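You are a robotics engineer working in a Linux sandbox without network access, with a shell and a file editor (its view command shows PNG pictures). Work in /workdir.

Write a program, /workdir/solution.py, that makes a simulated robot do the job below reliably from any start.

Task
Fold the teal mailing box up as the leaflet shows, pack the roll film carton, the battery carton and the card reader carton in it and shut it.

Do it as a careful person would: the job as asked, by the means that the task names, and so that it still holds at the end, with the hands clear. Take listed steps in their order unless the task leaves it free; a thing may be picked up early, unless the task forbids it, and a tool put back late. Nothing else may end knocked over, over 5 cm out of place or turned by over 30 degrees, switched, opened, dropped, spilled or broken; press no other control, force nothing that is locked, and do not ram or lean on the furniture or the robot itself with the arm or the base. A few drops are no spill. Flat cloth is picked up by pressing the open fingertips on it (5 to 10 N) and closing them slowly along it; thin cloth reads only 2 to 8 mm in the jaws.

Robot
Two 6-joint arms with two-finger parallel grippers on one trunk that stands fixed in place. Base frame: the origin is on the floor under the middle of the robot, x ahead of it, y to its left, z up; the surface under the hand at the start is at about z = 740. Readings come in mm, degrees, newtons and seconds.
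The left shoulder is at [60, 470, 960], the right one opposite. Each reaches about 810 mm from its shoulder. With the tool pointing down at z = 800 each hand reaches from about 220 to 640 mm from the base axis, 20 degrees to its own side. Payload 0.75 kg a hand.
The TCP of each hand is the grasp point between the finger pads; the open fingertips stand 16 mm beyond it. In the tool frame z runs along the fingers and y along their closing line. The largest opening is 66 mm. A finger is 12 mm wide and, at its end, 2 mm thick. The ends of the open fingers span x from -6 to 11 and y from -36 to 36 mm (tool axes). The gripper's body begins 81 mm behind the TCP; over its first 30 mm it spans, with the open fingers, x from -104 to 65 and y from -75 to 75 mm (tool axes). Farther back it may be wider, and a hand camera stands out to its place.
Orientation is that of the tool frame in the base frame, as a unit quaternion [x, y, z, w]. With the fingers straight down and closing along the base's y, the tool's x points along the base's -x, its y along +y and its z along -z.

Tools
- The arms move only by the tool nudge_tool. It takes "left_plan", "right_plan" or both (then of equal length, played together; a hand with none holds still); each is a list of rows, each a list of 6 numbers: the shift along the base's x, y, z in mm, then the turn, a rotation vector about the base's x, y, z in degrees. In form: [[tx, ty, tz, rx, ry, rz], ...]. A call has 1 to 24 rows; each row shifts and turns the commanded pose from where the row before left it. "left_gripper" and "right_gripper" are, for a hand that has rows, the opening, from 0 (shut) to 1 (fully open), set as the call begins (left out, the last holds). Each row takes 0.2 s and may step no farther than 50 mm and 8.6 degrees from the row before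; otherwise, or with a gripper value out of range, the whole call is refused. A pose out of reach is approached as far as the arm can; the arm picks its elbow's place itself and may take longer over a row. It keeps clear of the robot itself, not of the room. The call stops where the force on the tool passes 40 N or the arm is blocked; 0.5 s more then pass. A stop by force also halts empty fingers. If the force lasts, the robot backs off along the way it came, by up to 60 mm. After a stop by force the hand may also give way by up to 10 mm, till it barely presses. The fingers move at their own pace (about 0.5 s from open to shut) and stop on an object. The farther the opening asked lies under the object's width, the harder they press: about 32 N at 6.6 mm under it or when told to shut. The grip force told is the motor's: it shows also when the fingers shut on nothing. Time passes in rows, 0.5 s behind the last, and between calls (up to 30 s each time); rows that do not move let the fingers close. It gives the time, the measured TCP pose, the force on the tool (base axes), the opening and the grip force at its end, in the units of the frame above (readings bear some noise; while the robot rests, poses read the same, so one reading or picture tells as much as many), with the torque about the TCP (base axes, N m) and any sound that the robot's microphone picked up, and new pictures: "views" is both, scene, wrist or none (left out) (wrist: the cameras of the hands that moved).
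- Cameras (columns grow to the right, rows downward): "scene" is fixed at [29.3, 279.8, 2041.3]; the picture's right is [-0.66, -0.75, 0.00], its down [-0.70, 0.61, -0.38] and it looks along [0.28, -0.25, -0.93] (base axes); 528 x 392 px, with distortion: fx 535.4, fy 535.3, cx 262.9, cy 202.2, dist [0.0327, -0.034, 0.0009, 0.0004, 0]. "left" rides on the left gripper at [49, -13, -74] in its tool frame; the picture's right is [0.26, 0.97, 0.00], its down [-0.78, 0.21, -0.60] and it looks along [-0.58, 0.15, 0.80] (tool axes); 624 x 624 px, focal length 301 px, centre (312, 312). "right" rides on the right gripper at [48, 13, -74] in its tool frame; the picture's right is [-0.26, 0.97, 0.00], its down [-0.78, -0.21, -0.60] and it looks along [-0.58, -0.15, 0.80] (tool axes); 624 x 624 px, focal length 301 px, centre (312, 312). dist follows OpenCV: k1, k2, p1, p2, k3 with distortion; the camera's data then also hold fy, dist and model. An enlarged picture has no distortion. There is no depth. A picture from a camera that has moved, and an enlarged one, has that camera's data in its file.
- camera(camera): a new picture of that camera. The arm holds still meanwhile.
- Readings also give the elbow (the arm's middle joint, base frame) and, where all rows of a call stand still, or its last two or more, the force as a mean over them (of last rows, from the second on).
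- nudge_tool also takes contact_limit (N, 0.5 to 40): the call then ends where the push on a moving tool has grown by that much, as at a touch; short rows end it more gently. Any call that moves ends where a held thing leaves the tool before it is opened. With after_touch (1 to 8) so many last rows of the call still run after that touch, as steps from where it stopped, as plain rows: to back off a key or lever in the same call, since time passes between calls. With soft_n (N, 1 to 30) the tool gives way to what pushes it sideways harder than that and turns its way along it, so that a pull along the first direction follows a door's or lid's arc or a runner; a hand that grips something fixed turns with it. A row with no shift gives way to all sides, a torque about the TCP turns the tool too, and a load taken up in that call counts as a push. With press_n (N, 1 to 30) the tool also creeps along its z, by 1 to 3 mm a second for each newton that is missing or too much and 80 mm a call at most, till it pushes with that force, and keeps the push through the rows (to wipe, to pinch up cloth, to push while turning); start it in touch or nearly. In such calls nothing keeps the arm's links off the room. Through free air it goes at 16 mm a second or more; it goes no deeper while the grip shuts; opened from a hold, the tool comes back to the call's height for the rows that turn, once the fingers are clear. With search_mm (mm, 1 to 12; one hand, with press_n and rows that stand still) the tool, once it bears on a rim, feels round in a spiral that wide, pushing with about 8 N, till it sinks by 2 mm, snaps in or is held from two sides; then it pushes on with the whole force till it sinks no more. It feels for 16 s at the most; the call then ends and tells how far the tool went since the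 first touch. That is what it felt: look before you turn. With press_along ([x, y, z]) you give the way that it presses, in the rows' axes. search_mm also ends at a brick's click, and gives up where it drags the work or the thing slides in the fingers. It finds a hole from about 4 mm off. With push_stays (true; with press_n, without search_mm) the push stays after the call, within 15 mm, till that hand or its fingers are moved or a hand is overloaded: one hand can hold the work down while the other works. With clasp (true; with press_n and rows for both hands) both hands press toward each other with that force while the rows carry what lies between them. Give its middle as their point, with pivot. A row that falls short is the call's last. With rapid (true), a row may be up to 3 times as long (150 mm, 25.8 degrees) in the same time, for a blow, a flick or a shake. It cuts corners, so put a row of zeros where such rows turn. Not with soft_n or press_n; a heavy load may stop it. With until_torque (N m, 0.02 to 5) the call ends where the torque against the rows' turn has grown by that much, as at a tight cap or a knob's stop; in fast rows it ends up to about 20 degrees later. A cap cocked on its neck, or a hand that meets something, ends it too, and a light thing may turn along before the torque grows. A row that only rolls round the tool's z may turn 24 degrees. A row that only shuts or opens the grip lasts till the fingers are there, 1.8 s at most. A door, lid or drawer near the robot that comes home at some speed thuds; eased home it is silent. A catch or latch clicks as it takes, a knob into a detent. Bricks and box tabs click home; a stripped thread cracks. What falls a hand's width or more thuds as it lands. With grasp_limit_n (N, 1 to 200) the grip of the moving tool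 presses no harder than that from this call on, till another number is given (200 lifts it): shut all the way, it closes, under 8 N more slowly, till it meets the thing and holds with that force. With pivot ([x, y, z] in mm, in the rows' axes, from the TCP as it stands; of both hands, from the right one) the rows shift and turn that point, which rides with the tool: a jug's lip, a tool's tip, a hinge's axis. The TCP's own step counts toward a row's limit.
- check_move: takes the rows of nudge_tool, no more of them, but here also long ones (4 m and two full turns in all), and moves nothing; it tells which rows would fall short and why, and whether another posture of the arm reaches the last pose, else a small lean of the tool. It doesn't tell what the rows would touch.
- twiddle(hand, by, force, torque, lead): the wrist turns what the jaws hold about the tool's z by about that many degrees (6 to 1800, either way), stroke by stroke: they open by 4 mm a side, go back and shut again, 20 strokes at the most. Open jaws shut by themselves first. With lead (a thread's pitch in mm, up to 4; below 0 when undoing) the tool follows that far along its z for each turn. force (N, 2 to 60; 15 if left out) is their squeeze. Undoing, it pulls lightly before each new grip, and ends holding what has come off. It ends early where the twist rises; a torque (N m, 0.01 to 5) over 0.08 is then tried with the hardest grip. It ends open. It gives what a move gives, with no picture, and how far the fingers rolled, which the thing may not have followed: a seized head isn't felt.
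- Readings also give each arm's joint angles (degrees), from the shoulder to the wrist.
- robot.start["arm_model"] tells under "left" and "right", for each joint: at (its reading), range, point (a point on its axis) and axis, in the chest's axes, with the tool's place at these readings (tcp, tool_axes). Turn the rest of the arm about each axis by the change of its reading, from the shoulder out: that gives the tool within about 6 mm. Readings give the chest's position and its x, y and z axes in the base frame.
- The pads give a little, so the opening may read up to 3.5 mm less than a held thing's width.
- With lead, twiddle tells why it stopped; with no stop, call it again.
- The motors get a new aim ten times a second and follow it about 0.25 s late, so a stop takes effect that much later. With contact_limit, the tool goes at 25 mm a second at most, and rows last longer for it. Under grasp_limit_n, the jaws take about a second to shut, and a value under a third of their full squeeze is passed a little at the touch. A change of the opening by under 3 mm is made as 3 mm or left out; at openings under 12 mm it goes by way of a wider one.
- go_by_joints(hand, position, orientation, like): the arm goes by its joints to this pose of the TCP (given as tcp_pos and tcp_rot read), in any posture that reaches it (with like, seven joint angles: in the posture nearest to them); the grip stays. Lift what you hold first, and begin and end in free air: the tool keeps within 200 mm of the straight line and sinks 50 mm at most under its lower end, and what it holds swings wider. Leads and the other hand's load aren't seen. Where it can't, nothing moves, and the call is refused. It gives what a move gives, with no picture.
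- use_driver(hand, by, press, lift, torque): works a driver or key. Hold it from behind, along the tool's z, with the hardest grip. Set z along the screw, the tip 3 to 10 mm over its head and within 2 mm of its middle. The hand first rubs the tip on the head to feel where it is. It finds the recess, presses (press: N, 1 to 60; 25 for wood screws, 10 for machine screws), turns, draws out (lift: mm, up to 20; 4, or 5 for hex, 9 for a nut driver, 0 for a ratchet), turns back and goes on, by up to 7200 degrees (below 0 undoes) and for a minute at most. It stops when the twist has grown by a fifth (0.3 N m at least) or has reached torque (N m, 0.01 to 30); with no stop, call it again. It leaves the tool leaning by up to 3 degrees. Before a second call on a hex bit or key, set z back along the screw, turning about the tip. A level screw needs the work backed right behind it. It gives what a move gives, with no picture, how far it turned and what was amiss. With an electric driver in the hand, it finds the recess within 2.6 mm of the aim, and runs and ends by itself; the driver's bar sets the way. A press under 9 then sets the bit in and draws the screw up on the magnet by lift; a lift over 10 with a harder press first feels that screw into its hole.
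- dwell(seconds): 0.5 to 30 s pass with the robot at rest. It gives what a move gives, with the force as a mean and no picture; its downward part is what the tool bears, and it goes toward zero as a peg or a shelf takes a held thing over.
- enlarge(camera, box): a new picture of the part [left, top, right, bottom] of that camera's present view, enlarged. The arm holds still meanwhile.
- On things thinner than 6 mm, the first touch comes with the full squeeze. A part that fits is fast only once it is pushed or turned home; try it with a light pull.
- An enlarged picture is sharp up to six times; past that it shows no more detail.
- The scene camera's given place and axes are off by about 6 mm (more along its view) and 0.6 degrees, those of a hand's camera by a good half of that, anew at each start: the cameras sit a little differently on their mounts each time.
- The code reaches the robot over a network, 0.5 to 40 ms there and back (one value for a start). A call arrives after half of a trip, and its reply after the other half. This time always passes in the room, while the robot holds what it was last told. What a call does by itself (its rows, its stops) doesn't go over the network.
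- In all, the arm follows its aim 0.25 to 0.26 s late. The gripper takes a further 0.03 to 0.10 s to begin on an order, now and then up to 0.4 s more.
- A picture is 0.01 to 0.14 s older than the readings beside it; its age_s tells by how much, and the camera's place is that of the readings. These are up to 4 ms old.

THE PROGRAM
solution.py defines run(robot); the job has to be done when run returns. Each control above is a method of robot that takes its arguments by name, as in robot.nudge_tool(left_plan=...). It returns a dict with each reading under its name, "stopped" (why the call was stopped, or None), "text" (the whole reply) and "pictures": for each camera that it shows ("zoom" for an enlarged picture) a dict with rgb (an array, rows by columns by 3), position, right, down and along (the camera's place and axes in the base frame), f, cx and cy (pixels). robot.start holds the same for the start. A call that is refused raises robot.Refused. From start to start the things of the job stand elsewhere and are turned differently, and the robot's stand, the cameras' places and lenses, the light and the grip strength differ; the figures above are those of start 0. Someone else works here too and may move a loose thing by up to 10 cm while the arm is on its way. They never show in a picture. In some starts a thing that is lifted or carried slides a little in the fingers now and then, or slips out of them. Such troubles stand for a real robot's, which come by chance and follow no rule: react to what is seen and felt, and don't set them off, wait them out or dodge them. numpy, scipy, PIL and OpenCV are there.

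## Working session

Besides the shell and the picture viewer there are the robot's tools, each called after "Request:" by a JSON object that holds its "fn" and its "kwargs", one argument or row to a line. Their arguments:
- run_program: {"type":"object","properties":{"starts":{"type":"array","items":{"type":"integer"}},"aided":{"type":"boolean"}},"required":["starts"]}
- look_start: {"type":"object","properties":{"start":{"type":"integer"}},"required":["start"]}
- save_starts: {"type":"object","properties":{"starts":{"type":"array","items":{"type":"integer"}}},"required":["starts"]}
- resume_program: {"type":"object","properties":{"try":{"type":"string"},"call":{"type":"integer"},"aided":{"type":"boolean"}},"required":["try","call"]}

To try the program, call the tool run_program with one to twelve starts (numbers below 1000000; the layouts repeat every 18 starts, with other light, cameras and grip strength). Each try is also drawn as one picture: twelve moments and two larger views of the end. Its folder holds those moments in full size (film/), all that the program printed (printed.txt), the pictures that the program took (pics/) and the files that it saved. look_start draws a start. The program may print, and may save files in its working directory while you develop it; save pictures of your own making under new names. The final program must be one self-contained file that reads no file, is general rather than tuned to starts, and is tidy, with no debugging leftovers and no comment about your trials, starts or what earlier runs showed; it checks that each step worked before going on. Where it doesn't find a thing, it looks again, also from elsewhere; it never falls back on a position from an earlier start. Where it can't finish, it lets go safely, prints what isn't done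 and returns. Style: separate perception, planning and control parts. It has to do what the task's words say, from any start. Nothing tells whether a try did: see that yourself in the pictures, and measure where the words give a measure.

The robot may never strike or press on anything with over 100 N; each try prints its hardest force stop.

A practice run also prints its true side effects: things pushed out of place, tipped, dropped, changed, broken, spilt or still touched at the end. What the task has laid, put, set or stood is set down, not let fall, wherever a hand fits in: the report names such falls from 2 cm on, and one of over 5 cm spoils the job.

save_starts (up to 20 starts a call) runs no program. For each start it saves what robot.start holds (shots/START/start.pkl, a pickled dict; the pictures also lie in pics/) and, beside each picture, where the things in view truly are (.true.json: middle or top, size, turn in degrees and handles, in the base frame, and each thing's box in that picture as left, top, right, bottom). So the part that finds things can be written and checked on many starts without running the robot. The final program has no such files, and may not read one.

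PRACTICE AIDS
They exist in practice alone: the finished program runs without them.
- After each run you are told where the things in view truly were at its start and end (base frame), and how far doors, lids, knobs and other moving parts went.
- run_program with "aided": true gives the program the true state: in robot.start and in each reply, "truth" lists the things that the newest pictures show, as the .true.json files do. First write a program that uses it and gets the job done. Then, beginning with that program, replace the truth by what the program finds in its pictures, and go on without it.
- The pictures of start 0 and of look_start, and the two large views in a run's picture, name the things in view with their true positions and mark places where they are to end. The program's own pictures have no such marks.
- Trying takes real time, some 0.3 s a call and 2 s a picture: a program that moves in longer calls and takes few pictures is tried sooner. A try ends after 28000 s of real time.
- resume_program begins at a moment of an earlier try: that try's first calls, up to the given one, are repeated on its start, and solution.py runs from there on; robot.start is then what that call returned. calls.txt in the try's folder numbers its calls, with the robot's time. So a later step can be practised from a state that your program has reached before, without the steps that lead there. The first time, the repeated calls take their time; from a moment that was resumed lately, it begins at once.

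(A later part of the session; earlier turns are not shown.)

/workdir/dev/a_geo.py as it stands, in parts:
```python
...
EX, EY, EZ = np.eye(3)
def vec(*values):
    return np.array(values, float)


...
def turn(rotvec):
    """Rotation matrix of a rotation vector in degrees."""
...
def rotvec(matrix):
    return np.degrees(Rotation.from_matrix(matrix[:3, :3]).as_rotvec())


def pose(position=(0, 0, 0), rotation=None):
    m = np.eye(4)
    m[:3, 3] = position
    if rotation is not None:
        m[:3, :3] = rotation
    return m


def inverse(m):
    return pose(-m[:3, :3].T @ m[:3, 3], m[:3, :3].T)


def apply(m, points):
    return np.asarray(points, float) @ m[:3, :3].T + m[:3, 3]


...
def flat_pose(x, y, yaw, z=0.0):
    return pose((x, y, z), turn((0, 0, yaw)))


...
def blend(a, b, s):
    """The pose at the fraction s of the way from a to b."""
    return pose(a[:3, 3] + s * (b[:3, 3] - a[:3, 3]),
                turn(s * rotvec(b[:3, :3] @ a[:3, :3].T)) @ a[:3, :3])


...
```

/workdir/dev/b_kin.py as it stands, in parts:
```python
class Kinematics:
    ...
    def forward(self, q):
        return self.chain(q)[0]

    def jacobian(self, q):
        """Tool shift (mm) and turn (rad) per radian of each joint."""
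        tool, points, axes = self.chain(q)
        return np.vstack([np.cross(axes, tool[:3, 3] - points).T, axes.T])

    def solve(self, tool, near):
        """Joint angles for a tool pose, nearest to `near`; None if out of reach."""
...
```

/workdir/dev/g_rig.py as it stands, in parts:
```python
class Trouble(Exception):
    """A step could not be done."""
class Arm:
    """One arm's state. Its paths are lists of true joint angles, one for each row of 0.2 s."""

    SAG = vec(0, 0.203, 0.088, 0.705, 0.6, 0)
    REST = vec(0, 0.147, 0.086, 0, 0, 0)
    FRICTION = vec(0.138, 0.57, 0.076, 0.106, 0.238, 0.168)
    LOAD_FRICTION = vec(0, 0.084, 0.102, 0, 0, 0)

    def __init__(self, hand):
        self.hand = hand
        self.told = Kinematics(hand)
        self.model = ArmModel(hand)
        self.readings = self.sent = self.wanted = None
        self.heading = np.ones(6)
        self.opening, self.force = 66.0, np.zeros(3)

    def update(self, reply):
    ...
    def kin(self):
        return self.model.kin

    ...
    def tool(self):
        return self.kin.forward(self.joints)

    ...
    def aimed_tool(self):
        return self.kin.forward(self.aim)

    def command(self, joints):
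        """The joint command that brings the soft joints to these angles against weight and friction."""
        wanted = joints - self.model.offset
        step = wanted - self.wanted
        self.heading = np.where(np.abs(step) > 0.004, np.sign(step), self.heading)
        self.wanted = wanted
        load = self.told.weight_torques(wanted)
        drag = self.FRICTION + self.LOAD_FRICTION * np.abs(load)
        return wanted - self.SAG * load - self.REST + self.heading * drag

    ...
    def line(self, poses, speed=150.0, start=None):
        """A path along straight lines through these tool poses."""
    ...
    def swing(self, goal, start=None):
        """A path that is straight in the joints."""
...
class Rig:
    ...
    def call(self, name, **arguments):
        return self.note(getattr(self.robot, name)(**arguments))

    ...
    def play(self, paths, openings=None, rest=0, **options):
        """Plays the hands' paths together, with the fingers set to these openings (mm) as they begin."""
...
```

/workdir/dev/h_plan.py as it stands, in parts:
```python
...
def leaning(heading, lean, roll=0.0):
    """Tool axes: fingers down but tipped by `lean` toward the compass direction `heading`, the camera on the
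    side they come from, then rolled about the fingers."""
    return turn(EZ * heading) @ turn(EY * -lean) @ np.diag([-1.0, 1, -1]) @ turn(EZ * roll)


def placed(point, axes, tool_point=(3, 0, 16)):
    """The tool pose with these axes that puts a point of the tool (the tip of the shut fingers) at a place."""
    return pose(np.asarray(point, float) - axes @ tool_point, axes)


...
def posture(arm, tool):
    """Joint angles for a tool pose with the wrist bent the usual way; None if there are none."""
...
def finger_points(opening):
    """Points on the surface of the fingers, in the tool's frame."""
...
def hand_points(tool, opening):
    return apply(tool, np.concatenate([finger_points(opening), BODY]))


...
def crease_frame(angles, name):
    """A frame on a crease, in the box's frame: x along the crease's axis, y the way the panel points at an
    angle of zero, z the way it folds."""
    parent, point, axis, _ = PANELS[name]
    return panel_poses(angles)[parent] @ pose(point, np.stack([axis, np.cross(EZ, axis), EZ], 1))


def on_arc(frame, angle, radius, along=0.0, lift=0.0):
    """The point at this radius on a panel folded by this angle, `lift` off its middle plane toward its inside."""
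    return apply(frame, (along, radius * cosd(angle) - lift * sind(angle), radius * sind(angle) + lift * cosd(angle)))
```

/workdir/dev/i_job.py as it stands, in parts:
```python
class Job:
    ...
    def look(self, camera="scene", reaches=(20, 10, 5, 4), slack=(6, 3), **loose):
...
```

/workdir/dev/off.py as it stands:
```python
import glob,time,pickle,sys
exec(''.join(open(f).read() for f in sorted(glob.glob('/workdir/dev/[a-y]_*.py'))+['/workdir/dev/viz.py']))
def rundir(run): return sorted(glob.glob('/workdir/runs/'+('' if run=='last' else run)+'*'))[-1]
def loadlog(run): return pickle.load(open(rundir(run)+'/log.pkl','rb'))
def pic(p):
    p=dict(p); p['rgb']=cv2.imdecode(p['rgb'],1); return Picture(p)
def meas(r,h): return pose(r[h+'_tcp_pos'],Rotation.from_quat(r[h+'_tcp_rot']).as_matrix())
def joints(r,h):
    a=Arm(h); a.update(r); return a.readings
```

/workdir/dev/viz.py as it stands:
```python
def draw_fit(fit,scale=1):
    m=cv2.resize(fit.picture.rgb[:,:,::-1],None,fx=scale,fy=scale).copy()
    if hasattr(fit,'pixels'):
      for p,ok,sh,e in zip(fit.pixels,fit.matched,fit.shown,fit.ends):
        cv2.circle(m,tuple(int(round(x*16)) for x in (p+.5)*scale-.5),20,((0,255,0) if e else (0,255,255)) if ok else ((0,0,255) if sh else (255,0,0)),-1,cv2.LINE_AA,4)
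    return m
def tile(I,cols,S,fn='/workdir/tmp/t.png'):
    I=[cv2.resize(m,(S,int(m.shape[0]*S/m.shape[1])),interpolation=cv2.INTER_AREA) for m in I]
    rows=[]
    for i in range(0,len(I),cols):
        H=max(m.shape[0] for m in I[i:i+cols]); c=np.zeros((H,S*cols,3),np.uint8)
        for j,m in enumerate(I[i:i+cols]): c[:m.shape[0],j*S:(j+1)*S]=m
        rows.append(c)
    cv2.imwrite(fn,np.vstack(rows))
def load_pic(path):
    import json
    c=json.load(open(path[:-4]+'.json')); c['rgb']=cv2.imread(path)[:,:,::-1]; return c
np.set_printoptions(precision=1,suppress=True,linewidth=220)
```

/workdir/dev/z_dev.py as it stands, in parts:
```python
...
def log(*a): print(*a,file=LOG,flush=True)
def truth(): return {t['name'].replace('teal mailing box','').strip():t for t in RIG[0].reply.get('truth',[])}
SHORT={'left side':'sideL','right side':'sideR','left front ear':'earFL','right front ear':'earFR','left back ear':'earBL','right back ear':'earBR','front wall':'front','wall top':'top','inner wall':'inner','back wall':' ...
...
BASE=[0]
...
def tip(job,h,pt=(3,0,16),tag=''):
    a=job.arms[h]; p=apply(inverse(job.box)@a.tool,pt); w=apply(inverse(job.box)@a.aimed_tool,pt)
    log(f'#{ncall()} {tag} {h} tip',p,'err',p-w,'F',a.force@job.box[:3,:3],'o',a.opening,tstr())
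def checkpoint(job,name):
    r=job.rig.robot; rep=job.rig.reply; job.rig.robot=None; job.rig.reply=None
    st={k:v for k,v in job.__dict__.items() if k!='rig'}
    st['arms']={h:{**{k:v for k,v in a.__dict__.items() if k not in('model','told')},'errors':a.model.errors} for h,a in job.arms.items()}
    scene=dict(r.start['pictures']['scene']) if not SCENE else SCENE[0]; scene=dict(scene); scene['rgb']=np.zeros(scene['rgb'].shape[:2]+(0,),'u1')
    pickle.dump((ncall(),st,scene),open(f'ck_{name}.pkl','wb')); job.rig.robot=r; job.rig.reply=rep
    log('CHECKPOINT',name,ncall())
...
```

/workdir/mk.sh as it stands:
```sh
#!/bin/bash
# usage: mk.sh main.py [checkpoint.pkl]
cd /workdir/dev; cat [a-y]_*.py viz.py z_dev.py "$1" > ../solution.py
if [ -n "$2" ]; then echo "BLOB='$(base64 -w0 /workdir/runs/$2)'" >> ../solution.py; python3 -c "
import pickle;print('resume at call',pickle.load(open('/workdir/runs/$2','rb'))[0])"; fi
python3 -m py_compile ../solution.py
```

View /workdir/tmp/t.png

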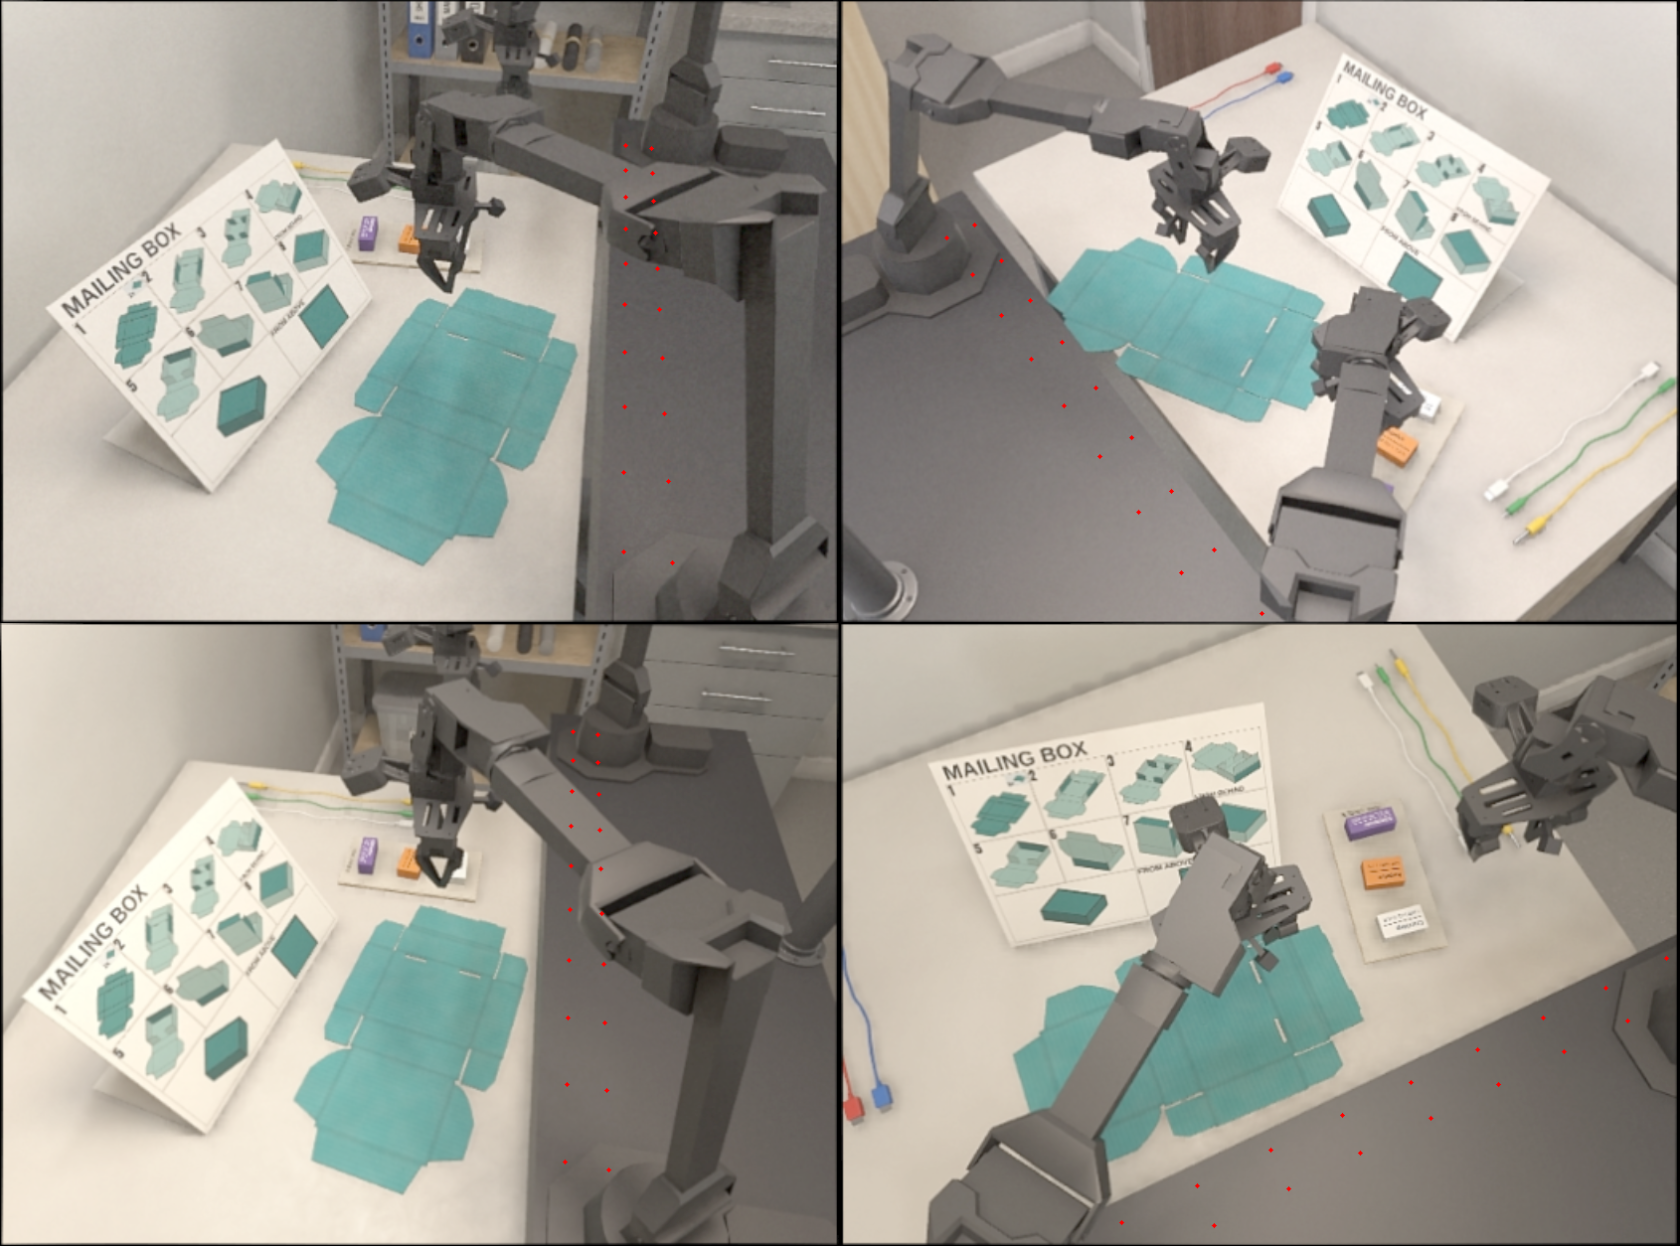

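```bash
cd /workdir
python3 - <<'E'
s=open('dev/g_rig.py').read()
s=s.replace('''    LOAD_FRICTION = vec(0, 0.084, 0.102, 0, 0, 0)
''','''    LOAD_FRICTION = vec(0, 0.084, 0.102, 0, 0, 0)
    GIVE = vec(0.25, 0.2, 0.16, 0.7, 1.0, 3.0)
''')
s=s.replace('''        self.opening, self.force = 66.0, np.zeros(3)
''','''        self.opening, self.force, self.push = 66.0, np.zeros(3), np.zeros(3)
''',1)
s=s.replace('''        step = wanted - self.wanted
        self.heading = np.where(np.abs(step) > 0.004, np.sign(step), self.heading)
        self.wanted = wanted
''','''        strain = self.GIVE * (self.push @ self.told.jacobian(wanted)[:3]) / 1000
        step = wanted + strain - self.wanted - self.strain
        self.heading = np.where(np.abs(step) > 0.004, np.sign(step), self.heading)
        self.wanted, self.strain = wanted, strain
''')
s=s.replace("return wanted - self.SAG * load","return wanted + strain - self.SAG * load")
s=s.replace("        self.heading = np.ones(6)\n","        self.heading, self.strain = np.ones(6), np.zeros(6)\n")
open('dev/g_rig.py','w').write(s)
E
cat > dev/e4.py <<'E'
def go(job,h,points,axes,pt=(3,0,16),speed=120,rest=1,**kw):
    a=job.arms[h]
    job.rig.play({h:a.line([job.box@placed(p,axes,pt) for p in points],speed)},rest=rest,**kw)
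def hover(job,h,p,axes,pt=(3,0,16),opening=0):
    a=job.arms[h]; q=posture(a,job.box@placed(p,axes,pt))
    if q is None: raise Trouble('no posture %s %s'%(h,p))
    job.rig.play({h:a.swing(q)},{h:opening},rest=1)
def low_point(axes,opening=0):
    P=finger_points(opening); z=(P@axes.T)[:,2]; return P[z<z.min()+0.3].mean(0)
def main(job):
    a=job.arms['left']
    for name,ax,z in (('D405 to robot',leaning(0,0,180),750),('cube to robot',leaning(0,0,0),750),('rail',leaning(0,0,90),750),('rail',leaning(0,0,90),790),('rail',leaning(0,0,90),830),('D405 to robot',leaning(0,0,180),770),('cube to robot',leaning(0,0,0),770)):
      for y in (100,250):
        A=a.told.forward(a.sent); B=placed((330,y,z),ax); 
        r=job.rig.robot.check_move(left_plan=[np.r_[B[:3,3]-A[:3,3],rotvec(B@inverse(A))].tolist(),[-250,0,0,0,0,0]]); BASE[0]+=1
        log(name,z,y,r['text'][:300].replace('\n',' | '))
    R=leaning(70,18,90); rp=low_point(R)
    hover(job,'right',(-40,-45,70),R,rp); go(job,'right',[(-40,-45,10)],R,rp); tip(job,'right',rp)
    go(job,'right',[(-40,-45,2)],R,rp,speed=40); tip(job,'right',rp)
    for f in (4,8):
        job.arms['right'].push=vec(0,0,-f); job.rig.play({'right':None},rest=1); tip(job,'right',rp,tag=f)
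    L=turn(EX*-30)@leaning(180,10,0); pt=vec(-2,low_point(L)[1],16)
    hover(job,'left',(145,20,80),L,pt); go(job,'left',[(145,20,10)],L,pt); tip(job,'left',pt)
    go(job,'left',[(143,20,0)],L,pt,speed=30); tip(job,'left',pt)
    go(job,'left',[(135,20,0)],L,pt,speed=20,views='both'); tip(job,'left',pt)
    F=crease_frame(job.angles,'sideR')
    for a0 in (5,10,20,30,45,60):
        go(job,'left',[on_arc(F,a0,48,-20,-1.5)],L,pt,speed=30); tip(job,'left',pt,tag=a0)
    job.angles['sideR']=60; job.look(sideR=20)
    for target in (90,120,150):
        go(job,'left',[on_arc(F,a,42,-20,-1.5) for a in range(70,target+1,10)],L,pt,speed=50); tip(job,'left',pt,tag=target)
        job.angles['sideR']=target; job.look(sideR=20)
        go(job,'left',[on_arc(F,a,42,-20,-1.5) for a in range(target-10,39,-10)],L,pt,speed=80); tip(job,'left',pt,tag='back')
        job.rig.call('dwell',seconds=3); tip(job,'left',pt,tag='3s')
        job.angles['sideR']=target-40; job.look(sideR=20)
    job.rig.call('dwell',seconds=30); tip(job,'left',pt,tag='30s')
E
./mk.sh e4.py 006_start5/ck_survey.pkl; cat > tmp/l3.py <<'E'
exec(open('dev/off.py').read())
box=flat_pose(355,81,-2,740)
R=box@placed((-40,-45,0),leaning(70,18,90)); print(posture(Arm('right'),R))
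L=turn(EX*-30)@leaning(180,10,0); print(L, on_arc(crease_frame({},'sideR'),0,48,-20))
for p in [(145,20,80),(145,20,0),(50,20,20)]:
    T=box@placed(p,L); print(posture(Arm('left'),T)); A=hand_points(T,0);B=hand_points(R,0); print(np.linalg.norm(A[:,None]-B[None],axis=2).min(),A[A[:,0].argmax()])
E
python3 tmp/l3.py
```

```text
resume at call 19
[62.5 46.7 79.6  2.9 35.9 82.4]
[[ 1.  -0.  -0.2]
 [-0.1 -0.9 -0.5]
 [-0.2  0.5 -0.9]] [134.5  20.    1.5]
[  29.3   49.8   60.4   33.7   68.8 -167.6]
117.46952979747216 [580.5 161.8 888.9]
None
89.77158442760836 [580.5 161.8 808.9]
None
49.5115620452212 [485.5 165.1 828.9]
```

```bash
cd /workdir; sed -i 's/L=turn(EX\*-30)@leaning(180,10,0); pt=vec(-2,/L=turn(EX*-20)@leaning(0,8,0); pt=vec(8.5,/' dev/e4.py; ./mk.sh e4.py 006_start5/ck_survey.pkl; sed -i 's/L=turn(EX\*-30)@leaning(180,10,0)/L=turn(EX*-20)@leaning(0,8,0)/' tmp/l3.py; python3 tmp/l3.py
```

```text
resume at call 19
[62.5 46.7 79.6  2.9 35.9 82.4]
[[-1.   0.   0.1]
 [-0.   0.9 -0.3]
 [-0.1 -0.3 -0.9]] [134.5  20.    1.5]
[35.8 40.8 74.2 15.9 48.  26.3]
92.66031645712627 [600.  158.2 924.5]
[35.8 49.1 75.4 19.  38.9 22.1]
83.69372017835502 [600.  158.2 844.5]
[42.7 35.3 98.8 20.7 28.  25.4]
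23.68528739002691 [505.  161.5 864.5]
```

Request:
{"fn": "resume_program", "kwargs": {
  "try": "006_start5",
  "call": 19,
  "aided": true
}}

```text
start 5: the program ran to its end; ended at 140 s after 46 calls; force stops 0; side effects: order box is still touched; picture: runs/007_start5/film.png
truly, at the start (base frame, mm): teal mailing box middle [352.0, 77.0, 741.0], turned -2.0 degrees; roll film carton middle [536.0, -252.0, 762.0], turned 82.0 degrees; teal mailing box inside top [352.0, 79.0, 743.0], turned -2.0 degrees; battery carton middle [453.0, -230.0, 759.0], turned 73.0 degrees; card reader carton middle [369.0, -217.0, 758.0], turned 81.0 degrees; teal mailing box front wall middle [348.0, -21.0, 741.0], turned to -0.0 degrees (shut 90.0, open 0.0); teal mailing box wall top middle [347.0, -51.0, 741.0], turned to -0.0 degrees (shut 90.0, open 0.0); teal mailing box left side middle [239.0, 82.0, 741.0], turned to -0.0 degrees (shut 90.0, open 0.0); teal mailing box right side middle [465.0, 73.0, 741.0], turned to -0.0 degrees (shut 90.0, open 0.0); teal mailing box back wall middle [356.0, 176.0, 741.0], turned to -0.0 degrees (shut 90.0, open 0.0); teal mailing box inner wall middle [345.0, -80.0, 741.0], turned to -0.0 degrees (shut 90.0, open 0.0); teal mailing box left front ear middle [235.0, -15.0, 741.0], turned to -0.0 degrees (shut 90.0, open 0.0); teal mailing box right front ear middle [461.0, -25.0, 741.0], turned to -0.0 degrees (shut 90.0, open 0.0); teal mailing box left back ear middle [243.0, 180.0, 741.0], turned to 0.0 degrees (shut 90.0, open 0.0); teal mailing box right back ear middle [469.0, 170.0, 741.0], turned to 0.0 degrees (shut 90.0, open 0.0); mail order leaflet middle [633.0, 101.0, 873.0], turned -103.0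 degrees
truly, at the end (base frame, mm): teal mailing box middle [351.0, 78.0, 741.0], turned -2.0 degrees; roll film carton middle [536.0, -252.0, 762.0], turned 82.0 degrees; teal mailing box inside top [351.0, 79.0, 743.0], turned -2.0 degrees; battery carton middle [453.0, -230.0, 759.0], turned 73.0 degrees; card reader carton middle [369.0, -217.0, 758.0], turned 81.0 degrees; teal mailing box right side middle [464.0, 74.0, 742.0], turned to 0.9 degrees (shut 90.0, open 0.0); teal mailing box front wall middle [348.0, -20.0, 741.0], turned to 0.0 degrees (shut 90.0, open 0.0); teal mailing box right back ear middle [467.0, 171.0, 742.0], turned to -0.0 degrees (shut 90.0, open 0.0); teal mailing box left front ear middle [235.0, -16.0, 742.0], turned to 0.0 degrees (shut 90.0, open 0.0); teal mailing box wall top middle [347.0, -50.0, 742.0], turned to -0.0 degrees (shut 90.0, open 0.0); teal mailing box left side middle [238.0, 82.0, 741.0], turned to 0.0 degrees (shut 90.0, open 0.0); teal mailing box inner wall middle [346.0, -80.0, 742.0], turned to -0.0 degrees (shut 90.0, open 0.0); teal mailing box right front ear middle [461.0, -24.0, 742.0], turned to -0.0 degrees (shut 90.0, open 0.0); mail order leaflet middle [633.0, 101.0, 873.0], turned -103.0 degrees; teal mailing box back wall middle [354.0, 176.0, 741.0], turned to 0.0 degrees (shut 90.0, open 0.0); teal mailing box left back ear middle [241.0, 179.0, 742.0], turned to 0.0 degrees (shut 90.0, open 0.0)
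truly, parts that move: teal mailing box front wall turns from 90 (shut) to 0 (open) degrees: -0 at the start, -0 to -0 on the way, 0 at the end; teal mailing box wall top turns from 90 (shut) to 0 (open) degrees: -0 at the start, -0 to -0 on the way, -0 at the end; teal mailing box left side turns from 90 (shut) to 0 (open) degrees: -0 at the start, -0 to -0 on the way, 0 at the end; teal mailing box right side turns from 90 (shut) to 0 (open) degrees: -0 at the start, -0 to 3 on the way, 0.9 at the end; teal mailing box back wall turns from 90 (shut) to 0 (open) degrees: -0 at the start, -0 to -0 on the way, 0 at the end; teal mailing box inner wall turns from 90 (shut) to 0 (open) degrees: -0 at the start, -0 to -0 on the way, -0 at the end; teal mailing box left front ear turns from 90 (shut) to 0 (open) degrees: -0 at the start, -0 to -0 on the way, 0 at the end; teal mailing box right front ear turns from 90 (shut) to 0 (open) degrees: -0 at the start, -0 to -0 on the way, -0 at the end
```

```bash
cd /workdir; cat runs/007_start5/log.txt | cut -c1-260 | head -34
```

```text
D405 to robot 750 100 left hand would fall short: row 1, 2 (row 1: joint 6 at its end (1 is at the shoulder); short by 125.0 mm and 49.0 degrees; no clear posture reaches the last pose from here)
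D405 to robot 750 250 left hand would fall short: row 1, 2 (row 1: joint 6 at its end (1 is at the shoulder); short by 69.0 mm and 37.0 degrees; no clear posture reaches the last pose from here)
cube to robot 750 100 left hand would fall short: row 2 (row 2: the arm would meet the robot's body; short by 149.0 mm and 0.0 degrees; no clear posture reaches the last pose from here)
cube to robot 750 250 left hand would fall short: row 2 (row 2: the arm would meet the robot's body; short by 149.0 mm and 0.0 degrees; no clear posture reaches the last pose from here)
rail 750 100 left hand would fall short: row 2 (row 2: the arm would meet the robot's body; short by 158.0 mm and 0.0 degrees; no clear posture reaches the last pose from here)
rail 750 250 left hand would fall short: row 2 (row 2: the arm would meet the robot's body; short by 158.0 mm and 0.0 degrees; no clear posture reaches the last pose from here)
rail 790 100 left hand would fall short: row 2 (row 2: the arm would meet the robot's body; short by 151.0 mm and 0.0 degrees; no clear posture reaches the last pose from here)
rail 790 250 left hand would fall short: row 2 (row 2: the arm would meet the robot's body; short by 151.0 mm and 0.0 degrees; no clear posture reaches the last pose from here)
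rail 830 100 left hand would fall short: row 2 (row 2: the arm would meet the robot's body; short by 133.0 mm and 0.0 degrees; no clear posture reaches the last pose from here)
rail 830 250 left hand would fall short: row 2 (row 2: the arm would meet the robot's body; short by 133.0 mm and 0.0 degrees; no clear posture reaches the last pose from here)
D405 to robot 770 100 left hand would fall short: row 1, 2 (row 1: joint 6 at its end (1 is at the shoulder); short by 122.0 mm and 49.0 degrees; no clear posture reaches the last pose from here)
D405 to robot 770 250 left hand would fall short: row 1, 2 (row 1: joint 6 at its end (1 is at the shoulder); short by 66.0 mm and 37.0 degrees; no clear posture reaches the last pose from here)
cube to robot 770 100 left hand would fall short: row 2 (row 2: the arm would meet the robot's body; short by 121.0 mm and 0.0 degrees; no clear posture reaches the last pose from here)
cube to robot 770 250 left hand would fall short: row 2 (row 2: the arm would meet the robot's body; short by 121.0 mm and 0.0 degrees; no clear posture reaches the last pose from here)
#35  right tip [-40.7 -45.   12.4] err [-0.7 -0.   2.4] F [0.4 2.3 3.3] o 0.0 TRUE [352.0, 77.0, 741.0]-2.0/0 
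#36  right tip [-41.  -45.7   4.5] err [-1.  -0.7  2.5] F [ -5.  -10.3   4.1] o 0.0 TRUE [352.0, 77.0, 741.0]-2.0/0 
#37 4 right tip [-41.  -45.8   3.6] err [-1.  -0.8  1.6] F [3.1 5.4 7. ] o 0.0 TRUE [352.0, 77.0, 741.0]-2.0/0 
#38 8 right tip [-41.2 -45.9   3.3] err [-1.2 -0.9  1.3] F [-0.3 -1.8 11.8] o 0.0 TRUE [352.0, 77.0, 741.0]-2.0/0 
#40  left tip [146.   18.6   9.7] err [ 1.  -1.4 -0.3] F [ 2.5 -0.8  2.8] o 0.0 TRUE [352.0, 77.0, 741.0]-2.0/0 
#41  left tip [144.9  19.2   0.9] err [ 1.9 -0.8  0.9] F [ 3.3 -1.3  3.4] o 0.0 TRUE [352.0, 77.0, 741.0]-2.0/0 
#42  left tip [139.6  20.8   0.8] err [4.6 0.8 0.8] F [14.3 -7.  -5.8] o 0.0 TRUE [351.0, 78.0, 741.0]-2.0/0 
#43 5 left tip [139.2  21.8   4.3] err [4.7 1.8 0.1] F [ 9.8 -4.5 -7.1] o 0.0 TRUE [351.0, 78.0, 741.0]-2.0/0 sideR=3
#44 10 left tip [136.   19.3   8.1] err [ 2.  -0.7 -0.3] F [10.  -6.6 -6.3] o 0.0 TRUE [351.0, 78.0, 741.0]-2.0/0 
#45 20 left tip [133.1  19.8  15.2] err [ 1.  -0.2 -1.3] F [ 8.1 -5.2 -6.3] o 0.0 TRUE [351.0, 78.0, 741.0]-2.0/0 
#46 30 left tip [130.9  20.3  23.4] err [ 2.1  0.3 -0.8] F [10.9 -6.8 -6.1] o 0.0 TRUE [351.0, 78.0, 741.0]-2.0/0 
#47 45 left tip [123.6  20.2  33.5] err [ 2.1  0.2 -0.8] F [10.  -7.  -5.2] o 0.0 TRUE [351.0, 78.0, 741.0]-2.0/0 
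#48 60 left tip [113.4  19.2  41.8] err [ 1.6 -0.8 -0.5] F [11.3 -7.1 -3.6] o 0.0 TRUE [351.0, 78.0, 741.0]-2.0/0 
#49 fit scene share 0.84 n 280 box [354.7  81.9 739.5] -1.5 sideR=38 TRUE [351.0, 78.0, 741.0]-2.0/0 
#50 90 left tip [89.5 20.2 43.4] err [ 1.5  0.2 -0.1] F [10.2 -6.3 -4.6] o 0.0 TRUE [351.0, 78.0, 741.0]-2.0/0 
#51 fit scene share 0.79 n 228 box [354.6  81.9 739.5] -1.4 sideR=88 TRUE [351.0, 78.0, 741.0]-2.0/0 
#52 back left tip [121.3  19.4  27.2] err [ 1.7 -0.6 -0.1] F [-8.5  5.2  2.1] o 0.0 TRUE [351.0, 78.0, 741.0]-2.0/0 
#53 3s left tip [122.2  19.6  27. ] err [ 2.6 -0.4 -0.3] F [-4.5  2.3  1.5] o 0.0 TRUE [351.0, 78.0, 741.0]-2.0/0 
#54 fit scene share 0.84 n 285 box [354.7  81.8 739.5] -1.5 sideR=38 TRUE [351.0, 78.0, 741.0]-2.0/0 
#55 120 left tip [67.9 19.7 39.1] err [ 1.1 -0.3  0.5] F [ 9.2 -8.1 -4.2] o 0.0 TRUE [351.0, 78.0, 741.0]-2.0/0 
```

```bash
cd /workdir; cat > dev/x.py <<'E'
def go(job,h,points,axes,pt=(3,0,16),speed=120,rest=1,**kw):
    a=job.arms[h]
    job.rig.play({h:a.line([job.box@placed(p,axes,pt) for p in points],speed)},rest=rest,**kw)
def hover(job,h,p,axes,pt=(3,0,16),opening=0):
    a=job.arms[h]; q=posture(a,job.box@placed(p,axes,pt))
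    if q is None: raise Trouble('no posture %s %s'%(h,p))
    job.rig.play({h:a.swing(q)},{h:opening},rest=1)
def low_point(axes,opening=0):
    P=finger_points(opening); z=(P@axes.T)[:,2]; return P[z<z.min()+0.3].mean(0)
def press(job,h,xy,axes,f=8):
    rp=low_point(axes)
    hover(job,h,(*xy,70),axes,rp); go(job,h,[(*xy,12)],axes,rp,rest=0); go(job,h,[(*xy,2)],axes,rp,speed=40,rest=0)
    job.arms[h].push=vec(0,0,-f); job.rig.play({h:None},rest=1); tip(job,h,rp,tag='press')
def up(job,h,dz=60):
    a=job.arms[h]; a.push=np.zeros(3); job.rig.play({h:a.line([pose((0,0,dz))@a.aimed_tool],100)})
def drag(job,goal,n=6):
    paths={}
    for h,a in job.arms.items():
        paths[h]=[]; q=a.aim
        for i in range(n):
            q=a.kin.solve(blend(job.box,goal,(i+1)/n)@inverse(job.box)@a.aimed_tool,q); paths[h].append(q)
    job.rig.play(paths,rest=1); job.box=goal
E
sed -i 's/cat \[a-y\]_\*.py viz.py z_dev.py/cat [a-y]_*.py viz.py z_dev.py x.py/' mk.sh
cat > dev/e5.py <<'E'
def lift_test(job,L,pt,name,along,force,opening=0,R=53.3,h='left',angles=(3,6,10,15,22,30,45,60)):
    F=crease_frame(job.angles,name); a=job.arms[h]
    hover(job,h,on_arc(F,0,R+5,along,60),L,pt,opening); go(job,h,[on_arc(F,0,R+4,along,8)],L,pt,rest=0)
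    go(job,h,[on_arc(F,0,R+3,along,-2.5)],L,pt,speed=30); tip(job,h,pt,tag='down')
    go(job,h,[on_arc(F,0,R,along,-2)],L,pt,speed=30,rest=0)
    for a0 in (0,)+angles:
        a.push=job.box[:3,:3]@(on_arc(F,a0,0)-on_arc(F,a0,force))
        go(job,h,[on_arc(F,a0,R,along,-1.5)],L,pt,speed=30); tip(job,h,pt,tag=a0)
        if a0>=10 and [t for n,t in truth().items() if SHORT.get(n)==name][0]['now']<a0/4: break
    job.rig.call('camera',camera=h)
    a.push=np.zeros(3)
    p=apply(inverse(job.box)@a.aimed_tool,pt); go(job,h,[p+F[:3,1]*25+20*EZ],L,pt); job.rig.call('dwell',seconds=1); tip(job,h,pt,tag='released'); up(job,h)
def main(job):
    press(job,'right',(-30,-45),leaning(70,18,90),10)
    press(job,'left',(-30,160),leaning(-50,0,50),10)
    drag(job,flat_pose(305,81,0,job.box[2,3])); up(job,'left'); job.look(); job.look('left')
    checkpoint(job,'near')
    L=turn(EX*-20)@leaning(180,10,180); pt=vec(8.5,low_point(L)[1],16)
    lift_test(job,L,pt,'sideR',-20,6)
    L=leaning(-90,15,0); log(L); s=np.sign(L[0,1]); pt=vec(low_point(L,30)[0],15*s,16)
    lift_test(job,L,pt,'sideR',-20,6,30)
E
./mk.sh e5.py 006_start5/ck_survey.pkl; cat > tmp/l3.py <<'E'
exec(open('dev/off.py').read())
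box=flat_pose(305,81,0,740)
for L in (turn(EX*-20)@leaning(180,10,180),leaning(-90,15,0)):
  print(L)
  for p in [(145,20,80),(145,20,0),(110,20,40)]:
    T=box@placed(p,L); print(posture(Arm('left'),T)); A=hand_points(T,0); print(A[A[:,0].argmax()])
E
python3 tmp/l3.py
```

```text
resume at call 19
[[-1.   0.  -0.2]
 [ 0.1  0.9 -0.3]
 [ 0.2 -0.3 -0.9]]
[34.6 42.9 70.7 24.4 65.5 22.7]
[588.4 122.4 954.8]
[34.6 51.1 71.8 26.6 57.1 18.2]
[588.4 122.4 874.8]
[36.9 41.7 81.8 26.9 55.8 19.9]
[553.4 122.4 914.8]
[[-0.   1.   0. ]
 [ 1.   0.  -0.3]
 [-0.3  0.  -1. ]]
[ 39.   38.1  77.7  14.1  55.5 -58.1]
[526.  100.1 913.4]
[ 39.   46.4  79.3  16.2  46.  -61.5]
[526.  100.1 833.4]
[ 41.7  37.5  87.6  15.6  45.9 -58.4]
[491.  100.1 873.4]
```

Request:
{"fn": "resume_program", "kwargs": {
  "try": "006_start5",
  "call": 19,
  "aided": true
}}

```text
start 5: the program ran to its end; ended at 106 s after 36 calls; force stops 0; side effects: order box is still touched; picture: runs/008_start5/film.png
truly, at the start (base frame, mm): teal mailing box middle [352.0, 77.0, 741.0], turned -2.0 degrees; roll film carton middle [536.0, -252.0, 762.0], turned 82.0 degrees; teal mailing box inside top [352.0, 79.0, 743.0], turned -2.0 degrees; battery carton middle [453.0, -230.0, 759.0], turned 73.0 degrees; card reader carton middle [369.0, -217.0, 758.0], turned 81.0 degrees; teal mailing box front wall middle [348.0, -21.0, 741.0], turned to -0.0 degrees (shut 90.0, open 0.0); teal mailing box wall top middle [347.0, -51.0, 741.0], turned to -0.0 degrees (shut 90.0, open 0.0); teal mailing box left side middle [239.0, 82.0, 741.0], turned to -0.0 degrees (shut 90.0, open 0.0); teal mailing box right side middle [465.0, 73.0, 741.0], turned to -0.0 degrees (shut 90.0, open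 0.0); teal mailing box back wall middle [356.0, 176.0, 741.0], turned to -0.0 degrees (shut 90.0, open 0.0); teal mailing box inner wall middle [345.0, -80.0, 741.0], turned to -0.0 degrees (shut 90.0, open 0.0); teal mailing box left front ear middle [235.0, -15.0, 741.0], turned to -0.0 degrees (shut 90.0, open 0.0); teal mailing box right front ear middle [461.0, -25.0, 741.0], turned to -0.0 degrees (shut 90.0, open 0.0); teal mailing box left back ear middle [243.0, 180.0, 741.0], turned to 0.0 degrees (shut 90.0, open 0.0); teal mailing box right back ear middle [469.0, 170.0, 741.0], turned to 0.0 degrees (shut 90.0, open 0.0); mail order leaflet middle [633.0, 101.0, 873.0], turned -103.0 degrees
truly, at the end (base frame, mm): teal mailing box middle [302.0, 77.0, 741.0], turned 1.0 degrees; roll film carton middle [536.0, -252.0, 762.0], turned 82.0 degrees; teal mailing box inside top [302.0, 79.0, 743.0], turned 1.0 degrees; battery carton middle [453.0, -230.0, 759.0], turned 73.0 degrees; card reader carton middle [369.0, -217.0, 758.0], turned 81.0 degrees; teal mailing box front wall middle [304.0, -21.0, 742.0], turned to 0.0 degrees (shut 90.0, open 0.0); teal mailing box wall top middle [304.0, -51.0, 742.0], turned to 0.0 degrees (shut 90.0, open 0.0); teal mailing box left front ear middle [191.0, -22.0, 742.0], turned to 0.0 degrees (shut 90.0, open 0.0); teal mailing box left side middle [189.0, 75.0, 742.0], turned to 0.0 degrees (shut 90.0, open 0.0); teal mailing box inner wall middle [305.0, -80.0, 742.0], turned to 0.0 degrees (shut 90.0, open 0.0); teal mailing box right side middle [415.0, 80.0, 741.0], turned to -0.0 degrees (shut 90.0, open 0.0); teal mailing box right back ear middle [413.0, 177.0, 742.0], turned to 0.1 degrees (shut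 90.0, open 0.0); teal mailing box back wall middle [300.0, 176.0, 741.0], turned to 0.0 degrees (shut 90.0, open 0.0); teal mailing box right front ear middle [417.0, -18.0, 742.0], turned to 0.0 degrees (shut 90.0, open 0.0); teal mailing box left back ear middle [187.0, 173.0, 742.0], turned to 0.1 degrees (shut 90.0, open 0.0); mail order leaflet middle [639.0, 101.0, 873.0], turned -103.0 degrees
truly, parts that move: teal mailing box front wall turns from 90 (shut) to 0 (open) degrees: -0 at the start, -0 to -0 on the way, 0 at the end; teal mailing box wall top turns from 90 (shut) to 0 (open) degrees: -0 at the start, -0 to -0 on the way, 0 at the end; teal mailing box left side turns from 90 (shut) to 0 (open) degrees: -0 at the start, -0 to 0.1 on the way, 0 at the end; teal mailing box right side turns from 90 (shut) to 0 (open) degrees: -0 at the start, -0 to -0 on the way, -0 at the end; teal mailing box back wall turns from 90 (shut) to 0 (open) degrees: -0 at the start, -0 to -0 on the way, 0 at the end; teal mailing box inner wall turns from 90 (shut) to 0 (open) degrees: -0 at the start, -0 to -0 on the way, 0 at the end; teal mailing box left front ear turns from 90 (shut) to 0 (open) degrees: -0 at the start, -0 to -0 on the way, 0 at the end; teal mailing box right front ear turns from 90 (shut) to 0 (open) degrees: -0 at the start, -0 to -0 on the way, 0 at the end
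```

```bash
cd /workdir; cat runs/008_start5/log.txt | cut -c1-260
```

```text
#23 press right tip [-32.  -44.5   3.6] err [-2.   0.5  1.6] F [0.7 2.7 9.7] o 0.0 TRUE [352.0, 77.0, 741.0]-2.0/0 
#27 press left tip [-29.  158.6   3.1] err [ 1.  -1.4  1.1] F [ 2.9 -2.7 16.2] o 0.0 TRUE [352.0, 77.0, 741.0]-2.0/0 
#30 fit scene share 0.93 n 325 box [315.   79.5 739.5] -0.4  TRUE [311.0, 76.0, 741.0]-1.0/0 
#31 fit left share 0.99 n 99 box [315.2  78.9 739.5] -0.4  TRUE [311.0, 76.0, 741.0]-1.0/0 
CHECKPOINT near 31
#34 down left tip [145.   19.9   1.9] err [ 2.2 -0.1  2.9] F [-3.2  2.4  5.6] o 0.0 TRUE [309.0, 76.0, 741.0]-1.0/0 
#36 0 left tip [141.6  19.8   1.8] err [ 1.8 -0.2  1.8] F [ 8.7 -0.7  8.5] o 0.0 TRUE [309.0, 76.0, 741.0]-1.0/0 
#37 3 left tip [133.8  19.9   2.3] err [-6.  -0.1 -0.5] F [11.3 -6.2 -5.4] o 0.0 TRUE [306.0, 77.0, 741.0]0.0/0 
#38 6 left tip [133.3  20.    2.4] err [-6.4 -0.  -3.1] F [12.5 -7.1 -6.4] o 0.0 TRUE [305.0, 78.0, 741.0]1.0/0 
#39 10 left tip [130.7  19.4   4.8] err [-8.6 -0.6 -4.4] F [10.9 -7.5 -6.5] o 0.0 TRUE [304.0, 78.0, 741.0]1.0/0 
#42 released left tip [164.8  19.8  29.4] err [ 0.5 -0.2  0.1] F [-13.3   7.8   2.1] o 0.0 TRUE [304.0, 78.0, 741.0]1.0/0 
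[[-0.   1.   0. ]
 [ 1.   0.  -0.3]
 [-0.3  0.  -1. ]]
#46 down left tip [145.2  19.1   3. ] err [ 2.4 -0.9  4. ] F [ 1.6 -0.1  8.3] o 30.4 TRUE [304.0, 77.0, 741.0]1.0/0 
#48 0 left tip [141.2  20.    3. ] err [ 1.4 -0.   3. ] F [ 7.3 -1.9  6.4] o 29.0 TRUE [302.0, 77.0, 741.0]1.0/0 
#49 3 left tip [136.8  19.8   3. ] err [-3.  -0.2  0.2] F [ 8.6 -5.5 -3.4] o 29.6 TRUE [302.0, 78.0, 741.0]1.0/0 
#50 6 left tip [133.6  19.6   2.8] err [-6.1 -0.4 -2.8] F [ 9.8 -7.8 -5.7] o 29.8 TRUE [302.0, 78.0, 741.0]1.0/0 
#51 10 left tip [130.7  19.2   3.8] err [-8.5 -0.8 -5.5] F [ 9.9 -6.8 -6.4] o 30.0 TRUE [302.0, 78.0, 741.0]1.0/0 
#54 released left tip [165.1  19.9  28.8] err [ 0.9 -0.1 -0.4] F [-10.5   7.9   2.1] o 30.0 TRUE [302.0, 77.0, 741.0]1.0/0 
real s 90
```

```bash
cd /workdir
cat >> dev/x.py <<'E'
def relax(job,h):
    a=job.arms[h]; t=a.aimed_tool.copy(); t[:2,3]=a.tool[:2,3]; job.rig.play({h:a.line([t])},rest=1)
def now(name): return [t for n,t in truth().items() if SHORT.get(n)==name][0]['now']
def lift_test(job,L,pt,name,along,force,opening=0,R=53.3,h='left',angles=(3,6,10,15,22,30,45,60)):
    F=crease_frame(job.angles,name); a=job.arms[h]
    hover(job,h,on_arc(F,0,R+5,along,60),L,pt,opening); go(job,h,[on_arc(F,0,R+4,along,8)],L,pt,rest=0)
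    go(job,h,[on_arc(F,0,R+3,along,-2.5)],L,pt,speed=30); tip(job,h,pt,tag='down')
    go(job,h,[on_arc(F,0,R,along,-2)],L,pt,speed=30,rest=0)
    for a0 in (0,)+angles:
        a.push=job.box[:3,:3]@(on_arc(F,a0,0)-on_arc(F,a0,force))
        go(job,h,[on_arc(F,a0,R,along,-1.5)],L,pt,speed=30); tip(job,h,pt,tag=a0)
        if a0>=10 and now(name)<a0/4: break
    job.rig.call('camera',camera=h)
    a.push=np.zeros(3)
    return F
E
cat > dev/e5.py <<'E'
def main(job):
    relax(job,'right'); job.look(); job.look('left')
    L=turn(EY*10)@leaning(-90,10,180); log(L); s=np.sign(L[0,1]); pt=vec(low_point(L,66)[0],33*s,16)
    F=lift_test(job,L,pt,'sideR',-20,4,66)
    if now('sideR')<20: return
    job.angles['sideR']=60; job.look(sideR=20)
    for target in (80,):
        go(job,'left',[on_arc(F,a,42,-20,-1.5) for a in range(70,target+1,10)],L,pt,speed=50); tip(job,'left',pt,tag=target)
        go(job,'left',[on_arc(F,a,42,-20,-1.5) for a in range(target-10,19,-10)],L,pt,speed=80); tip(job,'left',pt,tag='back')
        job.rig.call('dwell',seconds=3); tip(job,'left',pt,tag='3s')
    checkpoint(job,'up')
E
./mk.sh e5.py 008_start5/ck_near.pkl; cat > tmp/l3.py <<'E'
exec(open('dev/off.py').read())
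box=flat_pose(312,81,0,740)
for L in (turn(EY*10)@leaning(-90,10,180),):
  print(L)
  for p in [(145,20,80),(145,20,0),(110,20,40)]:
    T=box@placed(p,L,(3,33*np.sign(L[0,1]),16)); print(posture(Arm('left'),T)); A=hand_points(T,66); print(A[A[:,0].argmax()])
E
python3 tmp/l3.py
```

```text
resume at call 31
[[ 0.  -1.  -0.2]
 [-1.  -0.  -0.2]
 [ 0.2  0.2 -1. ]]
[ 39.3  40.8  71.5  15.   69.7 124.7]
[519.7 104.4 927.9]
[ 39.3  48.6  73.4  16.2  60.3 121.8]
[519.7 104.4 847.9]
[ 41.9  39.7  82.2  16.4  59.8 124.3]
[484.7 104.4 887.9]
```

Request:
{"fn": "resume_program", "kwargs": {
  "try": "008_start5",
  "call": 31,
  "aided": true
}}

```text
start 5: the program ran to its end; ended at 94 s after 14 calls; force stops 0; side effects: order box is still touched; picture: runs/009_start5/film.png
truly, at the start (base frame, mm): teal mailing box middle [352.0, 77.0, 741.0], turned -2.0 degrees; roll film carton middle [536.0, -252.0, 762.0], turned 82.0 degrees; teal mailing box inside top [352.0, 79.0, 743.0], turned -2.0 degrees; battery carton middle [453.0, -230.0, 759.0], turned 73.0 degrees; card reader carton middle [369.0, -217.0, 758.0], turned 81.0 degrees; teal mailing box front wall middle [348.0, -21.0, 741.0], turned to -0.0 degrees (shut 90.0, open 0.0); teal mailing box wall top middle [347.0, -51.0, 741.0], turned to -0.0 degrees (shut 90.0, open 0.0); teal mailing box left side middle [239.0, 82.0, 741.0], turned to -0.0 degrees (shut 90.0, open 0.0); teal mailing box right side middle [465.0, 73.0, 741.0], turned to -0.0 degrees (shut 90.0, open 0.0); teal mailing box back wall middle [356.0, 176.0, 741.0], turned to -0.0 degrees (shut 90.0, open 0.0); teal mailing box inner wall middle [345.0, -80.0, 741.0], turned to -0.0 degrees (shut 90.0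, open 0.0); teal mailing box left front ear middle [235.0, -15.0, 741.0], turned to -0.0 degrees (shut 90.0, open 0.0); teal mailing box right front ear middle [461.0, -25.0, 741.0], turned to -0.0 degrees (shut 90.0, open 0.0); teal mailing box left back ear middle [243.0, 180.0, 741.0], turned to 0.0 degrees (shut 90.0, open 0.0); teal mailing box right back ear middle [469.0, 170.0, 741.0], turned to 0.0 degrees (shut 90.0, open 0.0); mail order leaflet middle [633.0, 101.0, 873.0], turned -103.0 degrees
truly, at the end (base frame, mm): teal mailing box middle [308.0, 73.0, 741.0], turned 0.0 degrees; roll film carton middle [536.0, -252.0, 762.0], turned 82.0 degrees; teal mailing box inside top [308.0, 75.0, 743.0], turned 0.0 degrees; battery carton middle [453.0, -230.0, 759.0], turned 73.0 degrees; card reader carton middle [369.0, -217.0, 758.0], turned 81.0 degrees; teal mailing box right side middle [421.0, 74.0, 742.0], turned to 0.6 degrees (shut 90.0, open 0.0); teal mailing box front wall middle [309.0, -25.0, 742.0], turned to 0.0 degrees (shut 90.0, open 0.0); teal mailing box right back ear middle [421.0, 171.0, 742.0], turned to 0.1 degrees (shut 90.0, open 0.0); teal mailing box wall top middle [309.0, -55.0, 742.0], turned to 0.0 degrees (shut 90.0, open 0.0); teal mailing box left front ear middle [196.0, -25.0, 742.0], turned to 0.0 degrees (shut 90.0, open 0.0); teal mailing box left side middle [195.0, 73.0, 742.0], turned to 0.2 degrees (shut 90.0, open 0.0); teal mailing box inner wall middle [309.0, -84.0, 742.0], turned to 0.0 degrees (shut 90.0, open 0.0); teal mailing box right front ear middle [422.0, -24.0, 742.0], turned to 0.0 degrees (shut 90.0, open 0.0); teal mailing box back wall middle [308.0, 172.0, 742.0], turned to 0.0 degrees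 (shut 90.0, open 0.0); teal mailing box left back ear middle [195.0, 170.0, 742.0], turned to 0.1 degrees (shut 90.0, open 0.0); teal mailing box right lid wing middle [409.0, 268.0, 742.0], turned to 0.1 degrees (shut 90.0, open 0.0)
truly, parts that move: teal mailing box front wall turns from 90 (shut) to 0 (open) degrees: -0 at the start, -0 to -0 on the way, 0 at the end; teal mailing box wall top turns from 90 (shut) to 0 (open) degrees: -0 at the start, -0 to -0 on the way, 0 at the end; teal mailing box left side turns from 90 (shut) to 0 (open) degrees: -0 at the start, -0 to 0.2 on the way, 0.2 at the end; teal mailing box right side turns from 90 (shut) to 0 (open) degrees: -0 at the start, -0 to 4 on the way, 0.6 at the end; teal mailing box back wall turns from 90 (shut) to 0 (open) degrees: -0 at the start, -0 to -0 on the way, 0 at the end; teal mailing box inner wall turns from 90 (shut) to 0 (open) degrees: -0 at the start, -0 to -0 on the way, 0 at the end; teal mailing box left front ear turns from 90 (shut) to 0 (open) degrees: -0 at the start, -0 to -0 on the way, 0 at the end; teal mailing box right front ear turns from 90 (shut) to 0 (open) degrees: -0 at the start, -0 to -0 on the way, 0 at the end
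```

```bash
cd /workdir; cat runs/009_start5/log.txt | cut -c1-260
```

```text
#33 fit scene share 0.95 n 332 box [314.   78.4 739.5] -0.3  TRUE [310.0, 75.0, 741.0]-1.0/0 
#34 fit left share 0.93 n 93 box [314.   78.1 739.5] -0.3  TRUE [310.0, 75.0, 741.0]-1.0/0 
[[ 0.  -1.  -0.2]
 [-1.  -0.  -0.2]
 [ 0.2  0.2 -1. ]]
#38 down left tip [144.8  19.5   0.7] err [ 2.  -0.5  1.7] F [ 2.9 -0.8  6.7] o 65.6 TRUE [310.0, 73.0, 741.0]-1.0/0 
#40 0 left tip [140.8  19.6   0.8] err [ 1.  -0.4  0.8] F [ 4.8 -0.7  4.2] o 66.0 TRUE [310.0, 73.0, 741.0]-1.0/0 
#41 3 left tip [137.7  22.2   0.9] err [-2.1  2.2 -1.9] F [12.1 -8.8 -4.9] o 66.0 TRUE [309.0, 73.0, 741.0]0.0/0 
#42 6 left tip [137.6  22.6   1.4] err [-2.1  2.6 -4.2] F [11.4 -7.  -6.5] o 66.0 TRUE [309.0, 73.0, 742.0]0.0/0 
#43 10 left tip [137.   22.5   4.8] err [-2.3  2.5 -4.5] F [12.6 -7.5 -5.8] o 66.0 TRUE [308.0, 73.0, 742.0]0.0/0 sideR=4
#44 15 left tip [133.9  19.5  11.1] err [-4.5 -0.5 -2.8] F [ 9.4 -8.1 -6.5] o 66.0 TRUE [308.0, 73.0, 741.0]0.0/0 
real s 35
```

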